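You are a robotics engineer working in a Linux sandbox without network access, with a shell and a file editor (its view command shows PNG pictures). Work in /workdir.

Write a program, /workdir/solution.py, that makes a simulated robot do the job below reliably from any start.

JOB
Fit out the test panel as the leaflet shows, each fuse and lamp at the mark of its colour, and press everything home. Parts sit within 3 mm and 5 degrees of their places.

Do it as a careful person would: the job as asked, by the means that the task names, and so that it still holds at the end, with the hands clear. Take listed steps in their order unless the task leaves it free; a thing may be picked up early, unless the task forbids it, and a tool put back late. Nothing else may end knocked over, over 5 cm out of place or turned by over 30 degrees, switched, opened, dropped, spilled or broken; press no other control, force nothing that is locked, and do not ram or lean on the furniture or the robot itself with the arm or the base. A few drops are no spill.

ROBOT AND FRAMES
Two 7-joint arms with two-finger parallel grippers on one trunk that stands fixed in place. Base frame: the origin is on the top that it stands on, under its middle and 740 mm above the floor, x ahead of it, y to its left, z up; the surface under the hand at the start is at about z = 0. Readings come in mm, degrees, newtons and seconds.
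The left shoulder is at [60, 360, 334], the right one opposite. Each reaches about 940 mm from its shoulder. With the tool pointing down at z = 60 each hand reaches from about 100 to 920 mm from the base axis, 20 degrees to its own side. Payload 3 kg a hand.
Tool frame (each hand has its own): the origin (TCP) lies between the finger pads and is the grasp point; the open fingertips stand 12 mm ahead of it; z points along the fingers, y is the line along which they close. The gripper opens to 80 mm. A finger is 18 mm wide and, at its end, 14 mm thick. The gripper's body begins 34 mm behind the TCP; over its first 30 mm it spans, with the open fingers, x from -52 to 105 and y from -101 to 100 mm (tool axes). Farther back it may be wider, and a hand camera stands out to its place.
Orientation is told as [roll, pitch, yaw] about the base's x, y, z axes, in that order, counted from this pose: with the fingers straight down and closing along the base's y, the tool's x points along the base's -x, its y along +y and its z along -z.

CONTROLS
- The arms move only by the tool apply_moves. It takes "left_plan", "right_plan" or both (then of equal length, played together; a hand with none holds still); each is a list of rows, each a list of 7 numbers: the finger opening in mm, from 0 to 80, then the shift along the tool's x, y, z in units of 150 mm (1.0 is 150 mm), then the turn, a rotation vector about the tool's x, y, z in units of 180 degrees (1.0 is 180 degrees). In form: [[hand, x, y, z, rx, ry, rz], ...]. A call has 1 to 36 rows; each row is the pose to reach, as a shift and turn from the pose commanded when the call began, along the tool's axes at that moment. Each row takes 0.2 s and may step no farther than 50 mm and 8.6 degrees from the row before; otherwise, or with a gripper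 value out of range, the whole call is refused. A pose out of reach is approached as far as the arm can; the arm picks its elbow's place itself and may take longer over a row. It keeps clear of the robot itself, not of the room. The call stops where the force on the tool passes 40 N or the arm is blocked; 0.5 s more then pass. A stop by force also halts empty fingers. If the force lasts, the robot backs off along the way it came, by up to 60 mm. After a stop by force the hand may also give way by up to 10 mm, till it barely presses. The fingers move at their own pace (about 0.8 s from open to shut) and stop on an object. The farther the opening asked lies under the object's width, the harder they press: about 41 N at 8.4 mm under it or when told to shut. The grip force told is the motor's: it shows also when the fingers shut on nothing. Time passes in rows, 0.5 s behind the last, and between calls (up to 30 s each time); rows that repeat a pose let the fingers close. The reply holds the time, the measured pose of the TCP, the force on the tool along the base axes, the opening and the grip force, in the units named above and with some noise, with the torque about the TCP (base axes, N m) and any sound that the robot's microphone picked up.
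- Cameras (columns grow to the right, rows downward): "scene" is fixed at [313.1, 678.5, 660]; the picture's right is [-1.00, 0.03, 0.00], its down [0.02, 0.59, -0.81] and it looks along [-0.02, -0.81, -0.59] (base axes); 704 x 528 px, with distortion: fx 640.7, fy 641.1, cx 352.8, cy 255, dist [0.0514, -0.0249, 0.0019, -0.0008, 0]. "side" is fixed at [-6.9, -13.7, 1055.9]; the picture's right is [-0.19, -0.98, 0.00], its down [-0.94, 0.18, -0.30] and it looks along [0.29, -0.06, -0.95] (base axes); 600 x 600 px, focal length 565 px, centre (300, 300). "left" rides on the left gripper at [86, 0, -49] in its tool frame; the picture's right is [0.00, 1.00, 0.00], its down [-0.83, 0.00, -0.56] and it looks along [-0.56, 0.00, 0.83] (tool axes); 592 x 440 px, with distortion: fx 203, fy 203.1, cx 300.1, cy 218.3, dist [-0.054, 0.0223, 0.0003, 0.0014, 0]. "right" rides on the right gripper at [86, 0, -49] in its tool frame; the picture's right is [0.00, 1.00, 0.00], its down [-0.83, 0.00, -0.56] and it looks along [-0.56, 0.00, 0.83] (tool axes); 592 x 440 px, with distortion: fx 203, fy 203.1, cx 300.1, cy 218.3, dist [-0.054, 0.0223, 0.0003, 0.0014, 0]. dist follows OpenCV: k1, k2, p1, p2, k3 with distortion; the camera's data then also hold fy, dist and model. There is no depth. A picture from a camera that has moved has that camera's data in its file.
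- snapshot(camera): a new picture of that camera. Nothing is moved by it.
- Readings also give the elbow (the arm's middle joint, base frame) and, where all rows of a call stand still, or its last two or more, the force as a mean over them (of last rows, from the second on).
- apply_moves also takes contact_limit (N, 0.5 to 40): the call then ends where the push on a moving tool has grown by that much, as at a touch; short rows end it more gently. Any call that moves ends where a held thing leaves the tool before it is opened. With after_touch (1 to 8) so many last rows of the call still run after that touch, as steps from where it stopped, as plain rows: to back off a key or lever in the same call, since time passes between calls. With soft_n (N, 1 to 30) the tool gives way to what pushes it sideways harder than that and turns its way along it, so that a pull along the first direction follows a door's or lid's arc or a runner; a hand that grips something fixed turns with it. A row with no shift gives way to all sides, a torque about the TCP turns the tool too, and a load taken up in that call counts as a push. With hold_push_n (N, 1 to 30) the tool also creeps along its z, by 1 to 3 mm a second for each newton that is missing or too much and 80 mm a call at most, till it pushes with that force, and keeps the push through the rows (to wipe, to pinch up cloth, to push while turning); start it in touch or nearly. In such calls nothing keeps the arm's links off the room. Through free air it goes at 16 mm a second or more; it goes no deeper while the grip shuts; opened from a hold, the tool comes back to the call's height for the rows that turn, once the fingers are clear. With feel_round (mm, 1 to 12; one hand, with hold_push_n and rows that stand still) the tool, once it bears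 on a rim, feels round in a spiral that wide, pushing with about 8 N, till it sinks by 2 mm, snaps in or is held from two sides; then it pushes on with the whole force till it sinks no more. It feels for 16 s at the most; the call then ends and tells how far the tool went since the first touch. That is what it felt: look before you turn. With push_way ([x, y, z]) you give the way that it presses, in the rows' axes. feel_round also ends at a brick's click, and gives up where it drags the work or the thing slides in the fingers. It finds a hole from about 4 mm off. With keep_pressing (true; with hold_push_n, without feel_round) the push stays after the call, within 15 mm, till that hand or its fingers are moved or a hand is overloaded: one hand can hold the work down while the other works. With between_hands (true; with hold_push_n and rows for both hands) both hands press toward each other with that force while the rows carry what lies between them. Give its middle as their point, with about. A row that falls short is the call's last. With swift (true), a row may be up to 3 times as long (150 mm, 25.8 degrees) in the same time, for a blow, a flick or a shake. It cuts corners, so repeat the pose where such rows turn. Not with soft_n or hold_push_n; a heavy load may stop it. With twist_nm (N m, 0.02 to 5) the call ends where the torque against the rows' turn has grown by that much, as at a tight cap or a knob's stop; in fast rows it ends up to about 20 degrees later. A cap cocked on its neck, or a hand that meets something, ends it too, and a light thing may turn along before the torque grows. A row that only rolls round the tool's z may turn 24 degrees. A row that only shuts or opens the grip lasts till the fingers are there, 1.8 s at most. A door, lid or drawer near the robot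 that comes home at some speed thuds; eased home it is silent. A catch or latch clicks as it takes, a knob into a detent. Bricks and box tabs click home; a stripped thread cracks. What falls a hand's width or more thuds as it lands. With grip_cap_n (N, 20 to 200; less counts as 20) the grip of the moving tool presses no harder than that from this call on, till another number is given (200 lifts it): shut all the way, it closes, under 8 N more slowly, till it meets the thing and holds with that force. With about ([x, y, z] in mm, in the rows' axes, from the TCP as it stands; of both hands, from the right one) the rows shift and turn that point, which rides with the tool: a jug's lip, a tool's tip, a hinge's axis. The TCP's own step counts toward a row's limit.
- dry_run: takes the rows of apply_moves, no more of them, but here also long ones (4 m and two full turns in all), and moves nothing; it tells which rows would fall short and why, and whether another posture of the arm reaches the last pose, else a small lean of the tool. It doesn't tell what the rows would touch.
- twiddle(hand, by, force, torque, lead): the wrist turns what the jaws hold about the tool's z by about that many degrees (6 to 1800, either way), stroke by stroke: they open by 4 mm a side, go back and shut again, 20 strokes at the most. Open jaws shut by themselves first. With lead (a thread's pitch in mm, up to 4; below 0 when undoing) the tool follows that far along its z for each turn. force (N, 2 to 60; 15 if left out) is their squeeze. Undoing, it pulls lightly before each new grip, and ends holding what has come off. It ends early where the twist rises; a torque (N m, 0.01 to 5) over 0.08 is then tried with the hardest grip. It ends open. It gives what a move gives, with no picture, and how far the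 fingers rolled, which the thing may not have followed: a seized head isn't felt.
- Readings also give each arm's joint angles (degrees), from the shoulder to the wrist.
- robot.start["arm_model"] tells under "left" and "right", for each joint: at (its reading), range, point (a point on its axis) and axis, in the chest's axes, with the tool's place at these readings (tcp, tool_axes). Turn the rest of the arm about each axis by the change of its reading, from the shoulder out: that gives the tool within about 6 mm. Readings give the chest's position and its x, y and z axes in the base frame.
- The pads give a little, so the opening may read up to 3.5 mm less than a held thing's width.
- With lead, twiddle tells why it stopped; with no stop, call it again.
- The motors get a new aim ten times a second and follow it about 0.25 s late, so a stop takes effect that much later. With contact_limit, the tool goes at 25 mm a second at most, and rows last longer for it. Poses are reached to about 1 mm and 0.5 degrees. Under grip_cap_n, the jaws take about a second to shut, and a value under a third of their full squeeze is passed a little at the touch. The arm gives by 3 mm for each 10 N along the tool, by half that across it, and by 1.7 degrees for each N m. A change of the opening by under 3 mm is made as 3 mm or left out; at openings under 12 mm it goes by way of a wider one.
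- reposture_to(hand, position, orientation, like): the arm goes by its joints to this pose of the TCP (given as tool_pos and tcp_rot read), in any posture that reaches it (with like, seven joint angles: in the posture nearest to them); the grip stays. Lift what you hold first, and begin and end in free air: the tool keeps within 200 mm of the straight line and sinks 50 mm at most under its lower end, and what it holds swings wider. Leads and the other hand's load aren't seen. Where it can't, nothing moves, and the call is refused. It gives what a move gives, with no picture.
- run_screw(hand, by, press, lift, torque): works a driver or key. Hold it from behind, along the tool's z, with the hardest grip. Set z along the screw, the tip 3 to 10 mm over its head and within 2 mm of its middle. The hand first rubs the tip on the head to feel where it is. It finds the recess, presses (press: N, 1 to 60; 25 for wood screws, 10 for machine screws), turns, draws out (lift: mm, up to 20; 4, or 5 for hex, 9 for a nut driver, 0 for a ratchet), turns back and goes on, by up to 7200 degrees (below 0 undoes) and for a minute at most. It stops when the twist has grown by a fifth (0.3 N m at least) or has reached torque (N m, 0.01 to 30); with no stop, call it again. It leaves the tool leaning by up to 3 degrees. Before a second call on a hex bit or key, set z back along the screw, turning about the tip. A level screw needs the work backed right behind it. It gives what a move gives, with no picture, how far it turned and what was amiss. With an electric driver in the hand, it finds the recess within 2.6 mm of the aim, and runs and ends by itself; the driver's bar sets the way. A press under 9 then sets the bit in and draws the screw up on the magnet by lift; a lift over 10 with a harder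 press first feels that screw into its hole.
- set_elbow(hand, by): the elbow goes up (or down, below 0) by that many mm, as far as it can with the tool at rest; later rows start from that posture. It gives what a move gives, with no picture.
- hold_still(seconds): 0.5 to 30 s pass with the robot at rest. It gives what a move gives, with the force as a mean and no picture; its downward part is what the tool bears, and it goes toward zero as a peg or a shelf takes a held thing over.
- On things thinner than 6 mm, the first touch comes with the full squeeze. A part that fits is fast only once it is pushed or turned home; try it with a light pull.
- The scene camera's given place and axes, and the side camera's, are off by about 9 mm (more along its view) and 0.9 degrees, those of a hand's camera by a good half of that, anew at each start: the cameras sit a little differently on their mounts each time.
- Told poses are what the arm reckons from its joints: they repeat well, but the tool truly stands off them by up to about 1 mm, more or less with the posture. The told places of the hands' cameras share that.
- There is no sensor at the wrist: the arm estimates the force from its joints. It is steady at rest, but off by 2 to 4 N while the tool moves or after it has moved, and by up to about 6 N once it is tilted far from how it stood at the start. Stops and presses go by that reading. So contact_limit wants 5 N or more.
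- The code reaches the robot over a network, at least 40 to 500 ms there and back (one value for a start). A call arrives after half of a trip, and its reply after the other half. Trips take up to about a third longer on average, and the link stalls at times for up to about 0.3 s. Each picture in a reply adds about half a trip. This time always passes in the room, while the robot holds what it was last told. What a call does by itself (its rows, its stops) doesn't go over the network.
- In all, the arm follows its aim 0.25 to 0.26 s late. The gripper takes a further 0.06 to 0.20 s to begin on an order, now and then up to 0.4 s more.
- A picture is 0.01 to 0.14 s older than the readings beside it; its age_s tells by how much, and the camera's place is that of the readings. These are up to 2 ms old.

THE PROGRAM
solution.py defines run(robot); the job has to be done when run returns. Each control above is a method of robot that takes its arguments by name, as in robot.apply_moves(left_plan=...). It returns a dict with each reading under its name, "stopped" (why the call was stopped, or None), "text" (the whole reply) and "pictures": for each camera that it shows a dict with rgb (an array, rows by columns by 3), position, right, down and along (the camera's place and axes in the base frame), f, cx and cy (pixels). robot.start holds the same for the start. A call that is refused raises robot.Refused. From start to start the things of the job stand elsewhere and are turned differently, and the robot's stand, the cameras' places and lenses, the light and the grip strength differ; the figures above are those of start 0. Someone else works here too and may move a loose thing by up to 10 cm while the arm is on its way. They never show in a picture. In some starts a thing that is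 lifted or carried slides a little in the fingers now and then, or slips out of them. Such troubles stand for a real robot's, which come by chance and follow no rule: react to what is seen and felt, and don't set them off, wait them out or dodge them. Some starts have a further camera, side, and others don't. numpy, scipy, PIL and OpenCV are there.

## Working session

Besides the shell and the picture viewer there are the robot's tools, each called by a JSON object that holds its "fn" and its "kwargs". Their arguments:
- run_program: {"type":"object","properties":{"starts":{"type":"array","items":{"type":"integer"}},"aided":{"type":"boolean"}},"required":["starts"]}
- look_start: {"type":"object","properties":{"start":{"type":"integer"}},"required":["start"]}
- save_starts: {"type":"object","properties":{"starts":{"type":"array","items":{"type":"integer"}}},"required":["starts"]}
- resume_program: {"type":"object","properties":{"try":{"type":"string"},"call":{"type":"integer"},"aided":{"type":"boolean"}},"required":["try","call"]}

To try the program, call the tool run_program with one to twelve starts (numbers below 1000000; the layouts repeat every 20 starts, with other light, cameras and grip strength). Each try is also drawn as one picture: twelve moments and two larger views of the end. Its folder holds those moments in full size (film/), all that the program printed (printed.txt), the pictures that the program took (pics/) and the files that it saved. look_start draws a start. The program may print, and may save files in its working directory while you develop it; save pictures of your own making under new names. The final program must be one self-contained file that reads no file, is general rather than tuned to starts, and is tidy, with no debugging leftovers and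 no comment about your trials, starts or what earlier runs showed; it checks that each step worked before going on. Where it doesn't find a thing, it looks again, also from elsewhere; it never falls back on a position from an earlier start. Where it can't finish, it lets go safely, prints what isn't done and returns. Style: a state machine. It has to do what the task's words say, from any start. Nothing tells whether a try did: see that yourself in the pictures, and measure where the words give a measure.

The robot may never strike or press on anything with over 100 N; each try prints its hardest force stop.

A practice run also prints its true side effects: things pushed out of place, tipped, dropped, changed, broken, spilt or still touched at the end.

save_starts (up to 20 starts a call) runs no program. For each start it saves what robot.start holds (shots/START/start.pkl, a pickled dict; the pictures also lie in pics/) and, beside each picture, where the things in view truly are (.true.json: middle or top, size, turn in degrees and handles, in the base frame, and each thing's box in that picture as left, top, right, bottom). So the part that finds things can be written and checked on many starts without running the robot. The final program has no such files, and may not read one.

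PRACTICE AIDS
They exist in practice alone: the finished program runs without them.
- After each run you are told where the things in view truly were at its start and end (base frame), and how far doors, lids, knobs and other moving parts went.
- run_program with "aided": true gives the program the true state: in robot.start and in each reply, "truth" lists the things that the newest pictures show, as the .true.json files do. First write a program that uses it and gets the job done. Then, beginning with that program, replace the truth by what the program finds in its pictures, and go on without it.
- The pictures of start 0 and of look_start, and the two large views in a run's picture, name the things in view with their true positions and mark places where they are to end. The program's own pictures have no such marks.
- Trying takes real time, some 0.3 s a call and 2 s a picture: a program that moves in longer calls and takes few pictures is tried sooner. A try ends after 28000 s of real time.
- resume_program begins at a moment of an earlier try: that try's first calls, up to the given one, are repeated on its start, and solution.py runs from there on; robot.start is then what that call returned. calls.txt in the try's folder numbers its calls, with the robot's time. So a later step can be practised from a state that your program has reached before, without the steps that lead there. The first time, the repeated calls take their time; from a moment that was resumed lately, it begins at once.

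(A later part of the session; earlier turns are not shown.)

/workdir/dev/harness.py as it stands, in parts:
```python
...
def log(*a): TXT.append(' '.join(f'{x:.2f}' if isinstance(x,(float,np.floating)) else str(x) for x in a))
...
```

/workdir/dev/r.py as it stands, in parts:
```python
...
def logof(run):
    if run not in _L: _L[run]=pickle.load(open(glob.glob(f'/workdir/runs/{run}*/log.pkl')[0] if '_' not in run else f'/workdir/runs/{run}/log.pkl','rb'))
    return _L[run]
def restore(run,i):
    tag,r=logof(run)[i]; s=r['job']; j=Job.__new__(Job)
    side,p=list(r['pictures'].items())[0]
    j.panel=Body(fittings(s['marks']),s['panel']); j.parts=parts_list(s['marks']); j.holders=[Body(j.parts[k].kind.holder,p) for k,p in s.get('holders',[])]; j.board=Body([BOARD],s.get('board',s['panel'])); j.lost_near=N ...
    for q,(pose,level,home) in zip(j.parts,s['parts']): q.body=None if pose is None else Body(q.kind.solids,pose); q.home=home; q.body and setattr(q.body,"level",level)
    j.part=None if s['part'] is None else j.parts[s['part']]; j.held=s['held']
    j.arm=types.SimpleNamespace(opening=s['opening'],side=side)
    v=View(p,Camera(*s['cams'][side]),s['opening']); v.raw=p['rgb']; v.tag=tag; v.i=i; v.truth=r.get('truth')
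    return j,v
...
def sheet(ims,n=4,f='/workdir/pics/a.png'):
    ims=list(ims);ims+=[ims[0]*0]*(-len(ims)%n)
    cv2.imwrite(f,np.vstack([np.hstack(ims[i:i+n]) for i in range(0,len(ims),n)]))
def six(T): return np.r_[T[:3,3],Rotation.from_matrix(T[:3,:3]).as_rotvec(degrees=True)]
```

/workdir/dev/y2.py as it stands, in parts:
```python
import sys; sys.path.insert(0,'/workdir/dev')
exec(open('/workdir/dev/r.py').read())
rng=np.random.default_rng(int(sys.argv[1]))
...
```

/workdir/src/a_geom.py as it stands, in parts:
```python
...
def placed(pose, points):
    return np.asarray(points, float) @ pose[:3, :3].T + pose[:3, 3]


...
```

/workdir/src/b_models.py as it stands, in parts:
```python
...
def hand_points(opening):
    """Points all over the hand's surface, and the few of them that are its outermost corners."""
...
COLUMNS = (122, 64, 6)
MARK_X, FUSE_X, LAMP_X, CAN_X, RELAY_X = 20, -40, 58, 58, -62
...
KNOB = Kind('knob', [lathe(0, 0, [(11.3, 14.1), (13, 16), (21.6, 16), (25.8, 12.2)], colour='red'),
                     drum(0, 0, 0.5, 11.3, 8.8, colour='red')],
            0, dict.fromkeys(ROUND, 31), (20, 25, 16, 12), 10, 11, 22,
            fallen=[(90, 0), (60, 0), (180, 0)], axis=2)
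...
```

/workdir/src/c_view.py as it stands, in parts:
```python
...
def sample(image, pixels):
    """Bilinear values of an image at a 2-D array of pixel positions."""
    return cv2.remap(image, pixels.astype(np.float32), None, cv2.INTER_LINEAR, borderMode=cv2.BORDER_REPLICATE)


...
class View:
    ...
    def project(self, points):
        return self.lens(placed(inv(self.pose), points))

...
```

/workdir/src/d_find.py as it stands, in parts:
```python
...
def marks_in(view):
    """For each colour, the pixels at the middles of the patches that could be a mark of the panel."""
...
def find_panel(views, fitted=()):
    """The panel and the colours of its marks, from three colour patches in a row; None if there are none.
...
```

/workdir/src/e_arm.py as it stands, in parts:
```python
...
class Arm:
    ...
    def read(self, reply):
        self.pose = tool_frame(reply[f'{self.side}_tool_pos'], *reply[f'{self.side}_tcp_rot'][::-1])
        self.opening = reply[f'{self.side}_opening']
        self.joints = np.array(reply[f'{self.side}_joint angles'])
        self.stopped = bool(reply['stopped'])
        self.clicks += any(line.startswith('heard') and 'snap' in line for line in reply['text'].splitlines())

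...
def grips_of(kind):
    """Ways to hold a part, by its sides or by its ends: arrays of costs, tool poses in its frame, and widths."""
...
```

{"fn": "run_program", "kwargs": {"starts": [17,19,20,21,22,23,24,25,26,27,28,29]}}

```text
start 17: the program ran to its end; ended at 521 s after 384 calls; force stops 0; side effects: none; picture: runs/022_start17/film.png
truly, at the start (base frame, mm): big can capacitor middle [325.0, -355.0, 47.0], turned -90.0 degrees; small can capacitor middle [325.0, -435.0, 41.0], turned -90.0 degrees; red fuse middle [280.0, 159.0, 24.0], turned -90.0 degrees; yellow fuse middle [280.0, 94.0, 24.0], turned -90.0 degrees; blue fuse middle [280.0, 224.0, 24.0], turned -90.0 degrees; porcelain fuse cover middle [400.0, 225.0, 33.0], turned -90.0 degrees; porcelain fuse cover middle [400.0, 160.0, 33.0], turned -90.0 degrees; porcelain fuse cover middle [400.0, 95.0, 33.0], turned -90.0 degrees; red pilot lamp middle [205.0, 95.0, 31.0], turned -90.0 degrees; yellow pilot lamp middle [205.0, 225.0, 31.0], turned -90.0 degrees; blue pilot lamp middle [205.0, 160.0, 31.0], turned -90.0 degrees; mushroom knob middle [410.0, -395.0, 25.0], turned -90.0 degrees; plug-in relay middle [235.0, -355.0, 40.0], turned -90.0 degrees; plug-in relay middle [235.0, -435.0, 40.0], turned -90.0 degrees; test panel leaflet middle [595.0, -120.0, 133.0], turned -90.0 degrees; panel parts board middle [325.0, -120.0, 13.0], turned -90.0 degrees
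truly, at the end (base frame, mm): big can capacitor middle [338.0, -178.0, 71.0], turned -90.0 degrees; small can capacitor middle [338.0, -242.0, 65.0], turned -91.0 degrees; red fuse middle [241.0, 2.0, 56.0], turned -90.0 degrees; yellow fuse middle [241.0, -56.0, 56.0], turned -90.0 degrees; blue fuse middle [241.0, -114.0, 56.0], turned -90.0 degrees; porcelain fuse cover middle [240.0, 2.0, 57.0], turned -90.0 degrees; porcelain fuse cover middle [240.0, -114.0, 57.0], turned -90.0 degrees; porcelain fuse cover middle [240.0, -56.0, 57.0], turned -90.0 degrees; red pilot lamp middle [338.0, 2.0, 56.0], turned -88.0 degrees; yellow pilot lamp middle [338.0, -56.0, 56.0], turned -89.0 degrees; blue pilot lamp middle [338.0, -114.0, 56.0], turned -90.0 degrees; mushroom knob middle [278.0, -210.0, 59.0], turned -89.0 degrees; plug-in relay middle [218.0, -242.0, 65.0], turned -90.0 degrees; plug-in relay middle [218.0, -178.0, 65.0], turned -90.0 degrees; towel middle [123.0, 600.0, 20.0], its own corners [[53.0, 643.0, 1.0], [10.0, 548.0, 16.0], [268.0, 559.0, 1.0], [219.0, 689.0, 1.0]], 28% lying open; test panel middle [280.0, -120.0, 36.0], turned -90.0 degrees
All parts are fitted and pressed home.
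: ZR

start 19: the program did not end by itself; ended at 443 s after 312 calls; force stops 0; side effects: none; picture: runs/022_start19/film.png
truly, at the start (base frame, mm): big can capacitor middle [325.0, -355.0, 47.0], turned -90.0 degrees; small can capacitor middle [325.0, -435.0, 41.0], turned -90.0 degrees; red fuse middle [280.0, 159.0, 24.0], turned -90.0 degrees; yellow fuse middle [280.0, 94.0, 24.0], turned -90.0 degrees; blue fuse middle [280.0, 224.0, 24.0], turned -90.0 degrees; porcelain fuse cover middle [400.0, 225.0, 33.0], turned -90.0 degrees; porcelain fuse cover middle [400.0, 160.0, 33.0], turned -90.0 degrees; porcelain fuse cover middle [400.0, 95.0, 33.0], turned -90.0 degrees; red pilot lamp middle [205.0, 95.0, 31.0], turned -90.0 degrees; yellow pilot lamp middle [205.0, 225.0, 31.0], turned -90.0 degrees; blue pilot lamp middle [205.0, 160.0, 31.0], turned -90.0 degrees; mushroom knob middle [410.0, -395.0, 25.0], turned -90.0 degrees; plug-in relay middle [235.0, -355.0, 40.0], turned -90.0 degrees; plug-in relay middle [235.0, -435.0, 40.0], turned -90.0 degrees; test panel leaflet middle [595.0, -120.0, 133.0], turned -90.0 degrees; panel parts board middle [325.0, -120.0, 13.0], turned -90.0 degrees
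truly, at the end (base frame, mm): big can capacitor middle [338.0, -178.0, 71.0], turned -91.0 degrees; small can capacitor middle [338.0, -242.0, 65.0], turned -90.0 degrees; red fuse middle [241.0, 2.0, 56.0], turned -90.0 degrees; yellow fuse middle [241.0, -56.0, 56.0], turned -90.0 degrees; blue fuse middle [241.0, -114.0, 56.0], turned -90.0 degrees; porcelain fuse cover middle [240.0, 2.0, 57.0], turned -90.0 degrees; porcelain fuse cover middle [240.0, -114.0, 57.0], turned -90.0 degrees; porcelain fuse cover middle [240.0, -56.0, 57.0], turned -90.0 degrees; red pilot lamp middle [338.0, 2.0, 56.0], turned -90.0 degrees; yellow pilot lamp middle [338.0, -56.0, 56.0], turned -90.0 degrees; blue pilot lamp middle [338.0, -114.0, 56.0], turned -90.0 degrees; mushroom knob middle [410.0, -395.0, 25.0], turned -90.0 degrees; plug-in relay middle [235.0, -355.0, 40.0], turned -90.0 degrees; plug-in relay middle [235.0, -435.0, 40.0], turned -90.0 degrees; test panel middle [280.0, -120.0, 36.0], turned -90.0 degrees; panel parts board middle [325.0, -120.0, 13.0], turned -90.0 degrees

start 20: the program ran to its end; ended at 614 s after 383 calls; force stops 0; side effects: none; picture: runs/022_start20/film.png
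truly, at the start (base frame, mm): big can capacitor middle [325.0, -355.0, 47.0], turned -90.0 degrees; small can capacitor middle [325.0, -435.0, 41.0], turned -90.0 degrees; red fuse middle [280.0, 159.0, 24.0], turned -90.0 degrees; yellow fuse middle [280.0, 94.0, 24.0], turned -90.0 degrees; blue fuse middle [280.0, 224.0, 24.0], turned -90.0 degrees; porcelain fuse cover middle [400.0, 225.0, 33.0], turned -90.0 degrees; porcelain fuse cover middle [400.0, 160.0, 33.0], turned -90.0 degrees; porcelain fuse cover middle [400.0, 95.0, 33.0], turned -90.0 degrees; red pilot lamp middle [205.0, 95.0, 31.0], turned -90.0 degrees; yellow pilot lamp middle [205.0, 225.0, 31.0], turned -90.0 degrees; blue pilot lamp middle [205.0, 160.0, 31.0], turned -90.0 degrees; mushroom knob middle [410.0, -395.0, 25.0], turned -90.0 degrees; plug-in relay middle [235.0, -355.0, 40.0], turned -90.0 degrees; plug-in relay middle [235.0, -435.0, 40.0], turned -90.0 degrees; test panel leaflet middle [599.0, -98.0, 133.0], turned -91.0 degrees; panel parts board middle [325.0, -120.0, 13.0], turned -90.0 degrees
truly, at the end (base frame, mm): big can capacitor middle [338.0, -178.0, 71.0], turned -90.0 degrees; small can capacitor middle [338.0, -243.0, 65.0], turned -90.0 degrees; red fuse middle [241.0, 2.0, 56.0], turned -90.0 degrees; yellow fuse middle [240.0, -56.0, 56.0], turned -90.0 degrees; blue fuse middle [241.0, -114.0, 56.0], turned -90.0 degrees; porcelain fuse cover middle [240.0, 2.0, 57.0], turned -90.0 degrees; porcelain fuse cover middle [240.0, -114.0, 57.0], turned -90.0 degrees; porcelain fuse cover middle [240.0, -56.0, 57.0], turned -90.0 degrees; red pilot lamp middle [338.0, 2.0, 56.0], turned -90.0 degrees; yellow pilot lamp middle [338.0, -56.0, 56.0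], turned -90.0 degrees; blue pilot lamp middle [338.0, -114.0, 56.0], turned -91.0 degrees; mushroom knob middle [278.0, -210.0, 59.0], turned -90.0 degrees; plug-in relay middle [219.0, -242.0, 65.0], turned -90.0 degrees; plug-in relay middle [218.0, -178.0, 65.0], turned -90.0 degrees; towel middle [123.0, 600.0, 20.0], its own corners [[53.0, 643.0, 1.0], [10.0, 548.0, 16.0], [268.0, 559.0, 1.0], [219.0, 689.0, 1.0]], 28% lying open; test panel middle [280.0, -120.0, 36.0], turned -90.0 degrees
All parts are fitted and pressed home.
: ZR

start 21: the program ran to its end; ended at 669 s after 400 calls; force stops 0; side effects: none; picture: runs/022_start21/film.png
truly, at the start (base frame, mm): big can capacitor middle [325.0, -355.0, 47.0], turned -90.0 degrees; small can capacitor middle [325.0, -435.0, 41.0], turned -90.0 degrees; red fuse middle [280.0, 159.0, 24.0], turned -90.0 degrees; yellow fuse middle [280.0, 94.0, 24.0], turned -90.0 degrees; blue fuse middle [280.0, 224.0, 24.0], turned -90.0 degrees; porcelain fuse cover middle [400.0, 225.0, 33.0], turned -90.0 degrees; porcelain fuse cover middle [400.0, 160.0, 33.0], turned -90.0 degrees; porcelain fuse cover middle [400.0, 95.0, 33.0], turned -90.0 degrees; red pilot lamp middle [205.0, 95.0, 31.0], turned -90.0 degrees; yellow pilot lamp middle [205.0, 225.0, 31.0], turned -90.0 degrees; blue pilot lamp middle [205.0, 160.0, 31.0], turned -90.0 degrees; mushroom knob middle [410.0, -395.0, 25.0], turned -90.0 degrees; plug-in relay middle [235.0, -355.0, 40.0], turned -90.0 degrees; plug-in relay middle [235.0, -435.0, 40.0], turned -90.0 degrees; test panel leaflet middle [596.0, -129.0, 133.0], turned -90.0 degrees; panel parts board middle [325.0, -120.0, 13.0], turned -90.0 degrees
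truly, at the end (base frame, mm): big can capacitor middle [338.0, -178.0, 71.0], turned -90.0 degrees; small can capacitor middle [338.0, -242.0, 65.0], turned -90.0 degrees; red fuse middle [241.0, 2.0, 56.0], turned -90.0 degrees; yellow fuse middle [241.0, -56.0, 56.0], turned -90.0 degrees; blue fuse middle [241.0, -114.0, 56.0], turned -90.0 degrees; porcelain fuse cover middle [240.0, -56.0, 57.0], turned -90.0 degrees; porcelain fuse cover middle [240.0, -114.0, 57.0], turned -90.0 degrees; porcelain fuse cover middle [240.0, 2.0, 57.0], turned -90.0 degrees; red pilot lamp middle [338.0, 2.0, 56.0], turned -90.0 degrees; yellow pilot lamp middle [338.0, -56.0, 56.0], turned -88.0 degrees; blue pilot lamp middle [338.0, -114.0, 56.0], turned -90.0 degrees; mushroom knob middle [278.0, -210.0, 59.0], turned -90.0 degrees; plug-in relay middle [219.0, -242.0, 65.0], turned -90.0 degrees; plug-in relay middle [218.0, -178.0, 65.0], turned -90.0 degrees; towel middle [123.0, 600.0, 20.0], its own corners [[53.0, 643.0, 1.0], [10.0, 548.0, 16.0], [268.0, 559.0, 1.0], [219.0, 689.0, 1.0]], 28% lying open; test panel middle [280.0, -120.0, 36.0], turned -90.0 degrees
All parts are fitted and pressed home.
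fuse cover: PA!PS+=
small capacitor: PRAGLC=
: ZR

start 22: the program ran to its end; ended at 683 s after 461 calls; force stops 0; side effects: none; picture: runs/022_start22/film.png
truly, at the start (base frame, mm): big can capacitor middle [325.0, -355.0, 47.0], turned -90.0 degrees; small can capacitor middle [325.0, -435.0, 41.0], turned -90.0 degrees; red fuse middle [280.0, 159.0, 24.0], turned -90.0 degrees; yellow fuse middle [280.0, 94.0, 24.0], turned -90.0 degrees; blue fuse middle [280.0, 224.0, 24.0], turned -90.0 degrees; porcelain fuse cover middle [400.0, 225.0, 33.0], turned -90.0 degrees; porcelain fuse cover middle [400.0, 160.0, 33.0], turned -90.0 degrees; porcelain fuse cover middle [400.0, 95.0, 33.0], turned -90.0 degrees; red pilot lamp middle [205.0, 95.0, 31.0], turned -90.0 degrees; yellow pilot lamp middle [205.0, 225.0, 31.0], turned -90.0 degrees; blue pilot lamp middle [205.0, 160.0, 31.0], turned -90.0 degrees; mushroom knob middle [410.0, -395.0, 25.0], turned -90.0 degrees; plug-in relay middle [235.0, -355.0, 40.0], turned -90.0 degrees; plug-in relay middle [235.0, -435.0, 40.0], turned -90.0 degrees; test panel leaflet middle [599.0, -112.0, 133.0], turned -91.0 degrees; panel parts board middle [325.0, -120.0, 13.0], turned -90.0 degrees
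truly, at the end (base frame, mm): big can capacitor middle [338.0, -178.0, 71.0], turned -90.0 degrees; small can capacitor middle [338.0, -242.0, 65.0], turned -90.0 degrees; red fuse middle [241.0, 2.0, 56.0], turned -90.0 degrees; yellow fuse middle [241.0, -56.0, 56.0], turned -90.0 degrees; blue fuse middle [241.0, -114.0, 56.0], turned -90.0 degrees; porcelain fuse cover middle [240.0, -56.0, 57.0], turned -90.0 degrees; porcelain fuse cover middle [240.0, -114.0, 57.0], turned -90.0 degrees; porcelain fuse cover middle [240.0, 2.0, 57.0], turned -90.0 degrees; red pilot lamp middle [338.0, 2.0, 56.0], turned -90.0 degrees; yellow pilot lamp middle [338.0, -56.0, 56.0], turned -89.0 degrees; blue pilot lamp middle [338.0, -114.0, 56.0], turned -89.0 degrees; mushroom knob middle [278.0, -210.0, 59.0], turned -90.0 degrees; plug-in relay middle [218.0, -242.0, 65.0], turned -90.0 degrees; plug-in relay middle [218.0, -178.0, 65.0], turned -90.0 degrees; towel middle [123.0, 600.0, 20.0], its own corners [[53.0, 643.0, 1.0], [10.0, 548.0, 16.0], [268.0, 559.0, 1.0], [219.0, 689.0, 1.0]], 28% lying open; test panel middle [280.0, -120.0, 36.0], turned -90.0 degrees
All parts are fitted and pressed home.
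small capacitor: PA!PS+=
: ZR

start 23: the program ran to its end; ended at 527 s after 379 calls; force stops 0; side effects: none; picture: runs/022_start23/film.png
truly, at the start (base frame, mm): big can capacitor middle [325.0, -355.0, 47.0], turned -90.0 degrees; small can capacitor middle [325.0, -435.0, 41.0], turned -90.0 degrees; red fuse middle [280.0, 159.0, 24.0], turned -90.0 degrees; yellow fuse middle [280.0, 94.0, 24.0], turned -90.0 degrees; blue fuse middle [280.0, 224.0, 24.0], turned -90.0 degrees; porcelain fuse cover middle [400.0, 225.0, 33.0], turned -90.0 degrees; porcelain fuse cover middle [400.0, 160.0, 33.0], turned -90.0 degrees; porcelain fuse cover middle [400.0, 95.0, 33.0], turned -90.0 degrees; red pilot lamp middle [205.0, 95.0, 31.0], turned -90.0 degrees; yellow pilot lamp middle [205.0, 225.0, 31.0], turned -90.0 degrees; blue pilot lamp middle [205.0, 160.0, 31.0], turned -90.0 degrees; mushroom knob middle [410.0, -395.0, 25.0], turned -90.0 degrees; plug-in relay middle [235.0, -355.0, 40.0], turned -90.0 degrees; plug-in relay middle [235.0, -435.0, 40.0], turned -90.0 degrees; test panel leaflet middle [597.0, -8.0, 133.0], turned -91.0 degrees; panel parts board middle [325.0, -120.0, 13.0], turned -90.0 degrees
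truly, at the end (base frame, mm): big can capacitor middle [338.0, -178.0, 71.0], turned -90.0 degrees; small can capacitor middle [338.0, -242.0, 65.0], turned -90.0 degrees; red fuse middle [241.0, 2.0, 56.0], turned -90.0 degrees; yellow fuse middle [241.0, -56.0, 56.0], turned -90.0 degrees; blue fuse middle [241.0, -114.0, 56.0], turned -90.0 degrees; porcelain fuse cover middle [240.0, -56.0, 57.0], turned -90.0 degrees; porcelain fuse cover middle [240.0, -114.0, 57.0], turned -90.0 degrees; porcelain fuse cover middle [240.0, 2.0, 57.0], turned -90.0 degrees; red pilot lamp middle [338.0, 2.0, 56.0], turned -90.0 degrees; yellow pilot lamp middle [338.0, -56.0, 56.0], turned -90.0 degrees; blue pilot lamp middle [338.0, -114.0, 56.0], turned -91.0 degrees; mushroom knob middle [278.0, -210.0, 59.0], turned -90.0 degrees; plug-in relay middle [218.0, -242.0, 65.0], turned -90.0 degrees; plug-in relay middle [218.0, -178.0, 65.0], turned -90.0 degrees; towel middle [123.0, 600.0, 20.0], its own corners [[53.0, 643.0, 1.0], [10.0, 548.0, 16.0], [268.0, 559.0, 1.0], [219.0, 689.0, 1.0]], 28% lying open; test panel middle [280.0, -120.0, 36.0], turned -90.0 degrees
All parts are fitted and pressed home.
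: ZR

start 24: the program ran to its end; ended at 665 s after 396 calls; force stops 0; side effects: none; picture: runs/022_start24/film.png
truly, at the start (base frame, mm): big can capacitor middle [325.0, -355.0, 47.0], turned -90.0 degrees; small can capacitor middle [325.0, -435.0, 41.0], turned -90.0 degrees; red fuse middle [280.0, 159.0, 24.0], turned -90.0 degrees; yellow fuse middle [280.0, 94.0, 24.0], turned -90.0 degrees; blue fuse middle [280.0, 224.0, 24.0], turned -90.0 degrees; porcelain fuse cover middle [400.0, 225.0, 33.0], turned -90.0 degrees; porcelain fuse cover middle [400.0, 160.0, 33.0], turned -90.0 degrees; porcelain fuse cover middle [400.0, 95.0, 33.0], turned -90.0 degrees; red pilot lamp middle [205.0, 95.0, 31.0], turned -90.0 degrees; yellow pilot lamp middle [205.0, 225.0, 31.0], turned -90.0 degrees; blue pilot lamp middle [205.0, 160.0, 31.0], turned -90.0 degrees; mushroom knob middle [410.0, -395.0, 25.0], turned -90.0 degrees; plug-in relay middle [235.0, -355.0, 40.0], turned -90.0 degrees; plug-in relay middle [235.0, -435.0, 40.0], turned -90.0 degrees; test panel leaflet middle [601.0, -110.0, 133.0], turned -90.0 degrees; panel parts board middle [325.0, -120.0, 13.0], turned -90.0 degrees
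truly, at the end (base frame, mm): big can capacitor middle [338.0, -178.0, 71.0], turned -90.0 degrees; small can capacitor middle [338.0, -242.0, 65.0], turned -90.0 degrees; red fuse middle [241.0, 2.0, 57.0], turned -89.0 degrees; yellow fuse middle [241.0, -56.0, 56.0], turned -90.0 degrees; blue fuse middle [241.0, -114.0, 56.0], turned -90.0 degrees; porcelain fuse cover middle [240.0, 2.0, 57.0], turned -90.0 degrees; porcelain fuse cover middle [240.0, -114.0, 57.0], turned -90.0 degrees; porcelain fuse cover middle [240.0, -56.0, 57.0], turned -90.0 degrees; red pilot lamp middle [338.0, 2.0, 56.0], turned -91.0 degrees; yellow pilot lamp middle [338.0, -56.0, 56.0], turned -93.0 degrees; blue pilot lamp middle [338.0, -114.0, 56.0], turned -90.0 degrees; mushroom knob middle [278.0, -210.0, 59.0], turned -90.0 degrees; plug-in relay middle [218.0, -242.0, 65.0], turned -90.0 degrees; plug-in relay middle [218.0, -178.0, 65.0], turned -90.0 degrees; towel middle [123.0, 600.0, 20.0], its own corners [[53.0, 643.0, 1.0], [10.0, 548.0, 16.0], [268.0, 559.0, 1.0], [219.0, 689.0, 1.0]], 28% lying open; test panel middle [280.0, -120.0, 36.0], turned -90.0 degrees
All parts are fitted and pressed home.
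: ZR

start 25: the program ran to its end; ended at 616 s after 436 calls; force stops 0; side effects: none; picture: runs/022_start25/film.png
truly, at the start (base frame, mm): big can capacitor middle [325.0, -355.0, 47.0], turned -90.0 degrees; small can capacitor middle [325.0, -435.0, 41.0], turned -90.0 degrees; red fuse middle [280.0, 159.0, 24.0], turned -90.0 degrees; yellow fuse middle [280.0, 94.0, 24.0], turned -90.0 degrees; blue fuse middle [280.0, 224.0, 24.0], turned -90.0 degrees; porcelain fuse cover middle [400.0, 225.0, 33.0], turned -90.0 degrees; porcelain fuse cover middle [400.0, 160.0, 33.0], turned -90.0 degrees; porcelain fuse cover middle [400.0, 95.0, 33.0], turned -90.0 degrees; red pilot lamp middle [205.0, 95.0, 31.0], turned -90.0 degrees; yellow pilot lamp middle [205.0, 225.0, 31.0], turned -90.0 degrees; blue pilot lamp middle [205.0, 160.0, 31.0], turned -90.0 degrees; mushroom knob middle [410.0, -395.0, 25.0], turned -90.0 degrees; plug-in relay middle [235.0, -355.0, 40.0], turned -90.0 degrees; plug-in relay middle [235.0, -435.0, 40.0], turned -90.0 degrees; test panel leaflet middle [596.0, -121.0, 133.0], turned -89.0 degrees; panel parts board middle [325.0, -120.0, 13.0], turned -90.0 degrees
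truly, at the end (base frame, mm): big can capacitor middle [338.0, -178.0, 71.0], turned -90.0 degrees; small can capacitor middle [338.0, -242.0, 65.0], turned -90.0 degrees; red fuse middle [240.0, 2.0, 56.0], turned -90.0 degrees; yellow fuse middle [240.0, -56.0, 56.0], turned -90.0 degrees; blue fuse middle [240.0, -114.0, 57.0], turned -90.0 degrees; porcelain fuse cover middle [240.0, -114.0, 57.0], turned -90.0 degrees; porcelain fuse cover middle [240.0, -56.0, 57.0], turned -90.0 degrees; porcelain fuse cover middle [240.0, 2.0, 57.0], turned -90.0 degrees; red pilot lamp middle [338.0, 2.0, 56.0], turned -90.0 degrees; yellow pilot lamp middle [338.0, -56.0, 56.0], turned 43.0 degrees; blue pilot lamp middle [338.0, -114.0, 56.0], turned -89.0 degrees; mushroom knob middle [278.0, -210.0, 59.0], turned -89.0 degrees; plug-in relay middle [219.0, -242.0, 65.0], turned -90.0 degrees; plug-in relay middle [218.0, -178.0, 65.0], turned -90.0 degrees; towel middle [123.0, 600.0, 20.0], its own corners [[53.0, 643.0, 1.0], [10.0, 548.0, 16.0], [268.0, 559.0, 1.0], [219.0, 689.0, 1.0]], 28% lying open; test panel middle [280.0, -120.0, 36.0], turned -90.0 degrees
All parts are fitted and pressed home.
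blue fuse: PA!PS+=
red lamp: PA+=
: ZR

start 26: the program ran to its end; ended at 597 s after 375 calls; force stops 0; side effects: none; picture: runs/022_start26/film.png
truly, at the start (base frame, mm): big can capacitor middle [325.0, -355.0, 47.0], turned -90.0 degrees; small can capacitor middle [325.0, -435.0, 41.0], turned -90.0 degrees; red fuse middle [280.0, 159.0, 24.0], turned -90.0 degrees; yellow fuse middle [280.0, 94.0, 24.0], turned -90.0 degrees; blue fuse middle [280.0, 224.0, 24.0], turned -90.0 degrees; porcelain fuse cover middle [400.0, 225.0, 33.0], turned -90.0 degrees; porcelain fuse cover middle [400.0, 160.0, 33.0], turned -90.0 degrees; porcelain fuse cover middle [400.0, 95.0, 33.0], turned -90.0 degrees; red pilot lamp middle [205.0, 95.0, 31.0], turned -90.0 degrees; yellow pilot lamp middle [205.0, 225.0, 31.0], turned -90.0 degrees; blue pilot lamp middle [205.0, 160.0, 31.0], turned -90.0 degrees; mushroom knob middle [410.0, -395.0, 25.0], turned -90.0 degrees; plug-in relay middle [235.0, -355.0, 40.0], turned -90.0 degrees; plug-in relay middle [235.0, -435.0, 40.0], turned -90.0 degrees; test panel leaflet middle [601.0, -144.0, 133.0], turned -89.0 degrees
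truly, at the end (base frame, mm): big can capacitor middle [338.0, -178.0, 71.0], turned -90.0 degrees; small can capacitor middle [338.0, -242.0, 65.0], turned -90.0 degrees; red fuse middle [240.0, 2.0, 56.0], turned -90.0 degrees; yellow fuse middle [241.0, -56.0, 56.0], turned -90.0 degrees; blue fuse middle [241.0, -114.0, 56.0], turned -90.0 degrees; porcelain fuse cover middle [240.0, 2.0, 57.0], turned -90.0 degrees; porcelain fuse cover middle [240.0, -56.0, 57.0], turned -90.0 degrees; porcelain fuse cover middle [240.0, -114.0, 57.0], turned -90.0 degrees; red pilot lamp middle [338.0, 2.0, 56.0], turned -89.0 degrees; yellow pilot lamp middle [338.0, -56.0, 56.0], turned -89.0 degrees; blue pilot lamp middle [338.0, -114.0, 56.0], turned -90.0 degrees; mushroom knob middle [278.0, -210.0, 59.0], turned -90.0 degrees; plug-in relay middle [218.0, -178.0, 65.0], turned -90.0 degrees; plug-in relay middle [218.0, -242.0, 65.0], turned -90.0 degrees; towel middle [123.0, 600.0, 20.0], its own corners [[53.0, 642.0, 1.0], [11.0, 548.0, 16.0], [268.0, 559.0, 1.0], [219.0, 688.0, 1.0]], 28% lying open; test panel middle [280.0, -120.0, 36.0], turned -90.0 degrees
All parts are fitted and pressed home.
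: ZR

start 27: the program ran to its end; ended at 598 s after 377 calls; force stops 0; side effects: none; picture: runs/022_start27/film.png
truly, at the start (base frame, mm): big can capacitor middle [325.0, -355.0, 47.0], turned -90.0 degrees; small can capacitor middle [325.0, -435.0, 41.0], turned -90.0 degrees; red fuse middle [280.0, 159.0, 24.0], turned -90.0 degrees; yellow fuse middle [280.0, 94.0, 24.0], turned -90.0 degrees; blue fuse middle [280.0, 224.0, 24.0], turned -90.0 degrees; porcelain fuse cover middle [400.0, 225.0, 33.0], turned -90.0 degrees; porcelain fuse cover middle [400.0, 160.0, 33.0], turned -90.0 degrees; porcelain fuse cover middle [400.0, 95.0, 33.0], turned -90.0 degrees; red pilot lamp middle [205.0, 95.0, 31.0], turned -90.0 degrees; yellow pilot lamp middle [205.0, 225.0, 31.0], turned -90.0 degrees; blue pilot lamp middle [205.0, 160.0, 31.0], turned -90.0 degrees; mushroom knob middle [410.0, -395.0, 25.0], turned -90.0 degrees; plug-in relay middle [235.0, -355.0, 40.0], turned -90.0 degrees; plug-in relay middle [235.0, -435.0, 40.0], turned -90.0 degrees; test panel leaflet middle [595.0, -120.0, 133.0], turned -90.0 degrees; panel parts board middle [325.0, -120.0, 13.0], turned -90.0 degrees
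truly, at the end (base frame, mm): big can capacitor middle [338.0, -178.0, 71.0], turned -91.0 degrees; small can capacitor middle [338.0, -242.0, 65.0], turned -90.0 degrees; red fuse middle [241.0, 2.0, 56.0], turned -90.0 degrees; yellow fuse middle [241.0, -56.0, 56.0], turned -90.0 degrees; blue fuse middle [241.0, -114.0, 56.0], turned -90.0 degrees; porcelain fuse cover middle [240.0, 2.0, 57.0], turned -90.0 degrees; porcelain fuse cover middle [240.0, -114.0, 57.0], turned -90.0 degrees; porcelain fuse cover middle [240.0, -56.0, 57.0], turned -90.0 degrees; red pilot lamp middle [338.0, 2.0, 56.0], turned -90.0 degrees; yellow pilot lamp middle [338.0, -56.0, 56.0], turned -89.0 degrees; blue pilot lamp middle [338.0, -114.0, 56.0], turned -91.0 degrees; mushroom knob middle [278.0, -210.0, 59.0], turned -90.0 degrees; plug-in relay middle [218.0, -242.0, 65.0], turned -90.0 degrees; plug-in relay middle [218.0, -178.0, 65.0], turned -90.0 degrees; test panel middle [280.0, -120.0, 36.0], turned -90.0 degrees; panel parts board middle [325.0, -120.0, 13.0], turned -90.0 degrees
All parts are fitted and pressed home.
: ZR

start 28: the program ran to its end; ended at 54 s after 44 calls; force stops 0; side effects: none; picture: runs/022_start28/film.png
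truly, at the start (base frame, mm): big can capacitor middle [325.0, -355.0, 47.0], turned -90.0 degrees; small can capacitor middle [325.0, -435.0, 41.0], turned -90.0 degrees; red fuse middle [280.0, 159.0, 24.0], turned -90.0 degrees; yellow fuse middle [280.0, 94.0, 24.0], turned -90.0 degrees; blue fuse middle [280.0, 224.0, 24.0], turned -90.0 degrees; porcelain fuse cover middle [400.0, 225.0, 33.0], turned -90.0 degrees; porcelain fuse cover middle [400.0, 160.0, 33.0], turned -90.0 degrees; porcelain fuse cover middle [400.0, 95.0, 33.0], turned -90.0 degrees; red pilot lamp middle [205.0, 95.0, 31.0], turned -90.0 degrees; yellow pilot lamp middle [205.0, 225.0, 31.0], turned -90.0 degrees; blue pilot lamp middle [205.0, 160.0, 31.0], turned -90.0 degrees; mushroom knob middle [410.0, -395.0, 25.0], turned -90.0 degrees; plug-in relay middle [235.0, -355.0, 40.0], turned -90.0 degrees; plug-in relay middle [235.0, -435.0, 40.0], turned -90.0 degrees; test panel leaflet middle [595.0, -120.0, 133.0], turned -90.0 degrees; panel parts board middle [325.0, -120.0, 13.0], turned -90.0 degrees
truly, at the end (base frame, mm): big can capacitor middle [325.0, -355.0, 47.0], turned -90.0 degrees; small can capacitor middle [325.0, -435.0, 41.0], turned -90.0 degrees; red fuse middle [280.0, 159.0, 24.0], turned -90.0 degrees; yellow fuse middle [280.0, 94.0, 24.0], turned -90.0 degrees; blue fuse middle [280.0, 224.0, 24.0], turned -90.0 degrees; porcelain fuse cover middle [400.0, 225.0, 33.0], turned -90.0 degrees; porcelain fuse cover middle [400.0, 160.0, 33.0], turned -90.0 degrees; porcelain fuse cover middle [400.0, 95.0, 33.0], turned -90.0 degrees; red pilot lamp middle [205.0, 95.0, 31.0], turned -90.0 degrees; yellow pilot lamp middle [205.0, 225.0, 31.0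], turned -90.0 degrees; blue pilot lamp middle [205.0, 160.0, 31.0], turned -90.0 degrees; mushroom knob middle [410.0, -395.0, 25.0], turned -90.0 degrees; plug-in relay middle [235.0, -355.0, 40.0], turned -90.0 degrees; plug-in relay middle [235.0, -435.0, 40.0], turned -90.0 degrees; towel middle [123.0, 600.0, 20.0], its own corners [[53.0, 643.0, 1.0], [10.0, 548.0, 16.0], [268.0, 559.0, 1.0], [219.0, 689.0, 1.0]], 28% lying open; test panel middle [280.0, -120.0, 36.0], turned -90.0 degrees
The right camera could not be calibrated.
Not done: blue fuse, yellow fuse, red fuse, fuse cover, fuse cover, fuse cover, blue lamp, yellow lamp, red lamp, small capacitor, big capacitor, knob, relay, relay

start 29: the program ran to its end; ended at 546 s after 381 calls; force stops 0; side effects: none; picture: runs/022_start29/film.png
truly, at the start (base frame, mm): big can capacitor middle [325.0, -355.0, 47.0], turned -90.0 degrees; small can capacitor middle [325.0, -435.0, 41.0], turned -90.0 degrees; red fuse middle [280.0, 159.0, 24.0], turned -90.0 degrees; yellow fuse middle [280.0, 94.0, 24.0], turned -90.0 degrees; blue fuse middle [280.0, 224.0, 24.0], turned -90.0 degrees; porcelain fuse cover middle [400.0, 225.0, 33.0], turned -90.0 degrees; porcelain fuse cover middle [400.0, 160.0, 33.0], turned -90.0 degrees; porcelain fuse cover middle [400.0, 95.0, 33.0], turned -90.0 degrees; red pilot lamp middle [205.0, 95.0, 31.0], turned -90.0 degrees; yellow pilot lamp middle [205.0, 225.0, 31.0], turned -90.0 degrees; blue pilot lamp middle [205.0, 160.0, 31.0], turned -90.0 degrees; mushroom knob middle [410.0, -395.0, 25.0], turned -90.0 degrees; plug-in relay middle [235.0, -355.0, 40.0], turned -90.0 degrees; plug-in relay middle [235.0, -435.0, 40.0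], turned -90.0 degrees; test panel leaflet middle [595.0, -120.0, 133.0], turned -90.0 degrees; test panel middle [280.0, -120.0, 36.0], turned -90.0 degrees
truly, at the end (base frame, mm): big can capacitor middle [338.0, -178.0, 71.0], turned -90.0 degrees; small can capacitor middle [338.0, -242.0, 65.0], turned -90.0 degrees; red fuse middle [241.0, 2.0, 56.0], turned -90.0 degrees; yellow fuse middle [241.0, -56.0, 56.0], turned -90.0 degrees; blue fuse middle [241.0, -114.0, 56.0], turned -90.0 degrees; porcelain fuse cover middle [240.0, -56.0, 57.0], turned -90.0 degrees; porcelain fuse cover middle [240.0, -114.0, 57.0], turned -90.0 degrees; porcelain fuse cover middle [240.0, 2.0, 57.0], turned -90.0 degrees; red pilot lamp middle [338.0, 2.0, 56.0], turned -90.0 degrees; yellow pilot lamp middle [338.0, -56.0, 56.0], turned -90.0 degrees; blue pilot lamp middle [338.0, -114.0, 56.0], turned -90.0 degrees; mushroom knob middle [278.0, -210.0, 59.0], turned -90.0 degrees; plug-in relay middle [218.0, -242.0, 65.0], turned -90.0 degrees; plug-in relay middle [218.0, -178.0, 65.0], turned -90.0 degrees; test panel middle [280.0, -120.0, 36.0], turned -90.0 degrees; panel parts board middle [325.0, -120.0, 13.0], turned -90.0 degrees
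All parts are fitted and pressed home.
: ZR
```

```bash
cd /workdir && ls runs/022_start19 runs/022_start28; cat runs/022_start19/printed.txt; tail -5 runs/022_start19/calls.txt | cut -c1-300; free -m; nproc; dmesg 2>/dev/null | tail; cat /sys/fs/cgroup/memory.max /sys/fs/cgroup/memory.peak /sys/fs/cgroup/memory.events 2>/dev/null; grep -E "cal |pic" runs/022_start28/log.txt | tail -22 | cut -c1-200
```

```text
runs/022_start19:
calls.txt
film
film.png
pics
printed.txt
solution.py

runs/022_start28:
calls.txt
film
film.png
log.pkl
log.txt
pics
printed.txt
solution.py
308 437.9 s apply_moves
309 439.7 s apply_moves
310 441.1 s apply_moves
311 442.6 s apply_moves
312 442.7 s snapshot
               total        used        free      shared  buff/cache   available
Mem:            3984         369        3053          13         796        3615
Swap:              0           0           0
2
     pic 1
     pic 2
     pic 3
     pic 4
     pic 5
     pic 6
     pic 7
     pic 8
     pic 9
     pic 10
     pic 11
     pic 12
     pic 13
     pic 14
     pic 15
     pic 16
   cal right False [0. 0. 0. 0. 0. 0.] [ 284.6 -122.4   36.     0.     0.     0.5] [225.3 199.5 178.2]
```

```bash
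cd /workdir && /usr/bin/time -v python dev/y2.py 0 1 11 2>&1 | grep -E "knob|Maximum res"; python - <<'EOF'
import resource,sys
sys.argv=['x','0','1','11']
exec(open('/workdir/dev/y2.py').read())
print(resource.getrusage(resource.RUSAGE_SELF).ru_maxrss/1e3,'MB', len(grips_of(KNOB)[0]), hand_points(31)[0].shape, hand_points(31)[1].shape)
EOF
ls -la runs/022_start17/log.pkl; du -sh runs; df -h /workdir | tail -1; ps aux --sort=-rss | head -5 | cut -c1-200
```

```text
knob (410,-395,30 t0 h0) | 0r w31+14 [-15,15]>[280,-210,77,-15,15] 4s
289.428 MB 84672 (11110, 3) (28, 3)
-rw-r--r-- 1 agent agent 83809437 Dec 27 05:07 runs/022_start17/log.pkl
6.4G	runs
/dev/vda        252G  8.0G   74G  10% /
USER       PID %CPU %MEM    VSZ   RSS TTY      STAT START   TIME COMMAND
root         1  0.4  0.3  66044 13688 ?        S<Ll Dec26   1:45 /process_api --firecracker-init --addr 0.0.0.0:2024 --max-ws-buffer-size 32768 --block-local-connections --log-vsock-port 5002 --contro
agent     6150  0.0  0.1   7112  4232 ?        R    05:10   0:00 ps aux --sort=-rss
agent      443  0.0  0.0   6180  3672 ?        Ss   Dec26   0:00 bash /dev/fd/3
```

```bash
cd /workdir && cat > dev/z1.py <<'EOF'
exec(open('/workdir/dev/r.py').read())
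L=logof(sys.argv[1])
ims=[]
for i,(t,r) in enumerate(L):
    if i==0: continue
    side,p=list(r['pictures'].items())[0]
    if int(sys.argv[2])<=i<int(sys.argv[3]):
        im=p['rgb'][...,::-1].copy(); cv2.putText(im,f'{i} {side}',(3,14),0,0.5,(255,255,255),1); ims.append(im)
sheet(ims,3)
EOF
python dev/z1.py 022_start28 6 12
```

```text
(no output)
```

View /workdir/pics/a.png

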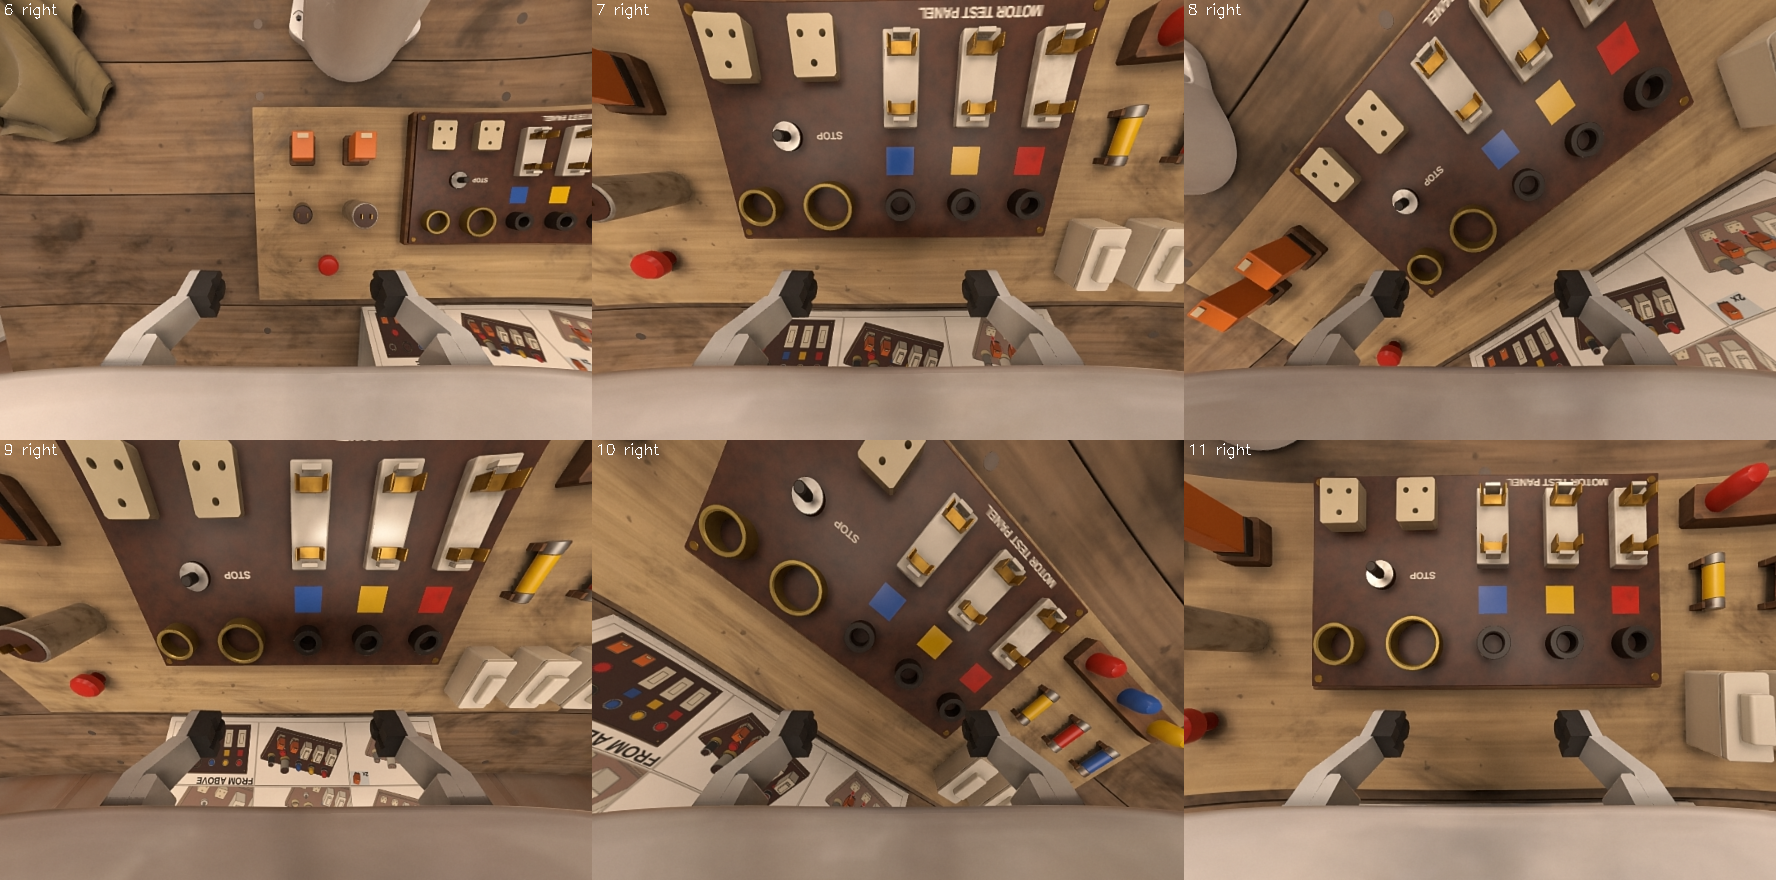

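```bash
cd /workdir && cat > dev/z2.py <<'EOF'
exec(open('/workdir/dev/r.py').read())
L=logof(sys.argv[1])
for i in range(7,int(sys.argv[2])):
    j,v=restore(sys.argv[1],i)
    t=time.time(); f=find_panel([v])
    m=marks_in(v)
    pts=placed(j.panel.pose,[(MARK_X,y,0) for y in COLUMNS])
    px=sample(v.rgb,v.project(pts)[None])[0]
    r,g,b=np.log(px/v.camera.white+0.04).T
    print(i,{c[0]:len(q) for c,q in m.items()},f and six(f[0].pose),'redness',r-g,'yellowness',g-b,f'{time.time()-t:.1f}')
EOF
python dev/z2.py 022_start28 17; grep -h "cal " runs/02[12]*/log.txt | cut -c1-150
```

```text
7 {'r': 1, 'y': 1, 'b': 1} None redness [ 1.11  0.16 -0.52] yellowness [ 0.17  0.66 -0.6 ] 0.0
8 {'r': 2, 'y': 1, 'b': 1} None redness [ 1.14  0.17 -0.27] yellowness [ 0.19  0.72 -0.47] 0.1
9 {'r': 1, 'y': 4, 'b': 1} None redness [ 1.21  0.2  -0.51] yellowness [ 0.22  1.51 -0.59] 0.2
10 {'r': 3, 'y': 3, 'b': 3} [ 279.34 -122.67   24.79   -0.17    0.03    0.17] redness [ 1.1   0.23 -0.35] yellowness [ 0.18  2.1  -0.53] 0.3
11 {'r': 3, 'y': 3, 'b': 1} None redness [ 1.21  0.18 -0.24] yellowness [ 0.22  1.12 -0.45] 0.2
12 {'r': 3, 'y': 1, 'b': 1} None redness [ 1.03  0.15 -0.5 ] yellowness [ 0.13  0.6  -0.59] 0.0
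13 {'r': 1, 'y': 0, 'b': 1} None redness [ 1.06  0.16 -0.24] yellowness [ 0.12  0.62 -0.44] 0.0
14 {'r': 3, 'y': 3, 'b': 1} None redness [ 1.22  0.22 -0.5 ] yellowness [ 0.22  1.48 -0.59] 0.2
15 {'r': 3, 'y': 2, 'b': 3} [ 279.27 -122.65   24.67   -0.11   -0.1     0.17] redness [ 1.02  0.21 -0.32] yellowness [ 0.12  1.19 -0.51] 0.3
16 {'r': 3, 'y': 2, 'b': 2} [ 273.76 -121.94   26.01    0.01   -0.12    0.19] redness [ 1.17  0.18 -0.24] yellowness [ 0.19  1.15 -0.45] 0.2
   cal right True [-1.5 -0.3  3.4 -0.3 -0.1 -0.1] [ 279.5 -120.7   35.     0.     0.    -0.2] [228.7 194.3 161.1]
   cal left True [-3.4 -0.7 -0.6  0.1 -0.3 -0.3] [ 278.8 -119.8   34.7    0.     0.     0.2] [253.8 220.6 176.6]
   cal right True [ 3.   2.   1.7  0.3 -0.4  0. ] [ 280.5 -120.2   35.8    0.     0.    -0.1] [215.2 192.2 163.1]
   cal left True [ 1.8  1.2  8.7  0.2 -0.3  0.1] [ 279.7 -120.1   35.3    0.     0.    -0.1] [200.7 181.1 156. ]
   cal right True [ 1.4  8.  -6.3  0.3  0.3  0.2] [ 280.8 -120.    35.9    0.     0.     0.1] [215.2 185.5 155.5]
   cal left True [-0.7 -3.3 -0.9  0.1 -0.3 -0. ] [ 279.7 -120.    35.     0.     0.    -0. ] [200.3 169.7 139.6]
   cal right True [ 4.  -0.2 -4.8 -0.3  0.4 -0.1] [ 280.  -119.7   35.7    0.     0.     0.3] [238.1 212.4 181. ]
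   cal left True [ 5.  -3.8  7.   0.5 -0.5 -0.3] [ 281.1 -119.6   34.9    0.     0.     0.2] [209.1 181.1 152.8]
   cal right True [-1.6  4.8 12.6  0.1  0.1 -0.6] [ 279.6 -120.4   34.8    0.     0.     0.4] [253.2 231.3 193.8]
   cal left True [-2.8 -1.2 -2.7 -0.6 -0.4  0.9] [ 279.7 -119.2   34.7    0.     0.    -0.4] [159.6 136.6 113.3]
   cal right True [ 0.9  4.6 -6.3  0.5  0.  -0.4] [ 279.3 -119.4   34.8    0.     0.     0.4] [226.5 203.1 172. ]
   cal left True [ 5.1  5.1  7.9  0.6 -0.4  0.3] [ 280.1 -120.    34.9    0.     0.    -0.1] [209.7 186.7 163.4]
   cal right True [ 3.9  0.8  9.4 -0.4  0.   0.4] [ 279.  -119.7   34.9    0.     0.    -0.4] [252.  229.4 202.9]
   cal left True [ 0.6  4.7 -7.5 -0.2 -0.  -0.4] [ 280.3 -119.2   34.9    0.     0.     0. ] [224.4 204.1 175.1]
   cal right True [ 0.4 -1.9  2.3 -0.4  0.2 -0.2] [ 279.5 -120.3   35.3    0.     0.     0.2] [239.7 207.5 177.2]
   cal left True [-1.   3.  -5.7  0.2 -0.1 -0. ] [ 279.6 -119.2   35.4    0.     0.    -0.1] [219.6 186.4 157.3]
   cal right True [-4.5  1.2 -9.  -0.1  0.7 -0.1] [ 279.3 -120.    35.5    0.     0.     0.3] [228.3 196.7 164.8]
   cal left True [-1.1 -0.2  6.2  0.1 -0.  -0.6] [ 280.  -119.6   35.5    0.     0.     0.1] [184.8 166.1 140.8]
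   cal right True [ 0.4 -4.9  7.  -0.5  0.1  0.3] [ 280.2 -118.2   35.     0.     0.    -0.2] [237.5 205.1 171.5]
   cal left True [ 0.3  2.4 -5.2 -0.4 -0.  -0.6] [ 280.3 -119.9   35.1    0.     0.     0.3] [207.6 176.1 142.4]
   cal right True [-0.7  0.6 -5.  -0.  -0.1 -0.6] [ 280.2 -119.7   35.3    0.     0.     0. ] [229.4 195.6 164.6]
   cal left True [ 0.3 -0.   0.2 -0.3 -0.4  0.3] [ 280.2 -120.1   35.3    0.     0.    -0.2] [186.5 157.8 131. ]
   cal right True [-1.5  1.3  7.6 -0.1  0.   0. ] [ 280.  -120.6   35.1    0.     0.     0.2] [254.4 224.5 188.2]
   cal left True [ 2.7  4.8 -4.1 -0.3  0.6 -0.2] [ 279.8 -119.8   35.4    0.     0.    -0.2] [221.9 190.4 163. ]
   cal right True [ 0.9 -0.2 -3.3 -0.3 -0.5 -0.2] [ 280.7 -120.9   34.9    0.     0.     0.3] [245.9 213.6 177.8]
   cal left True [ 1.1  1.9 -3.  -0.2  0.7 -0.6] [ 278.8 -120.3   35.6    0.     0.     0.3] [211.  182.6 154.2]
   cal right True [ 2.7  0.8 -2.3  0.1 -0.7  0.5] [ 279.5 -119.9   35.2    0.     0.     0. ] [213.8 211.4 190.1]
   cal left True [ 5.6  4.2 13.   0.  -0.2 -0.1] [ 279.4 -119.4   35.1    0.     0.     0.1] [231.6 203.  169.8]
   cal right True [ 7.3 -1.1 -8.7  0.4 -0.5  0.2] [ 280.2 -119.3   35.9    0.     0.    -0.4] [238.5 194.1 158.6]
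   cal left True [ 1.  -3.6  1.5  0.1 -0.3 -0.3] [ 280.3 -120.    35.1    0.     0.    -0.1] [211.3 184.1 152.9]
   cal right False [0. 0. 0. 0. 0. 0.] [ 284.6 -122.4   36.     0.     0.     0.5] [225.3 199.5 178.2]
   cal right True [-0.8  3.3 -3.   0.4  0.7 -0.9] [ 280.7 -120.5   34.8    0.     0.     0.2] [244.3 207.4 170.8]
   cal left True [ 3.2  2.8  3.7 -0.   0.1  0.6] [ 279.5 -120.7   35.     0.     0.    -0. ] [250.2 172.1 125. ]
```

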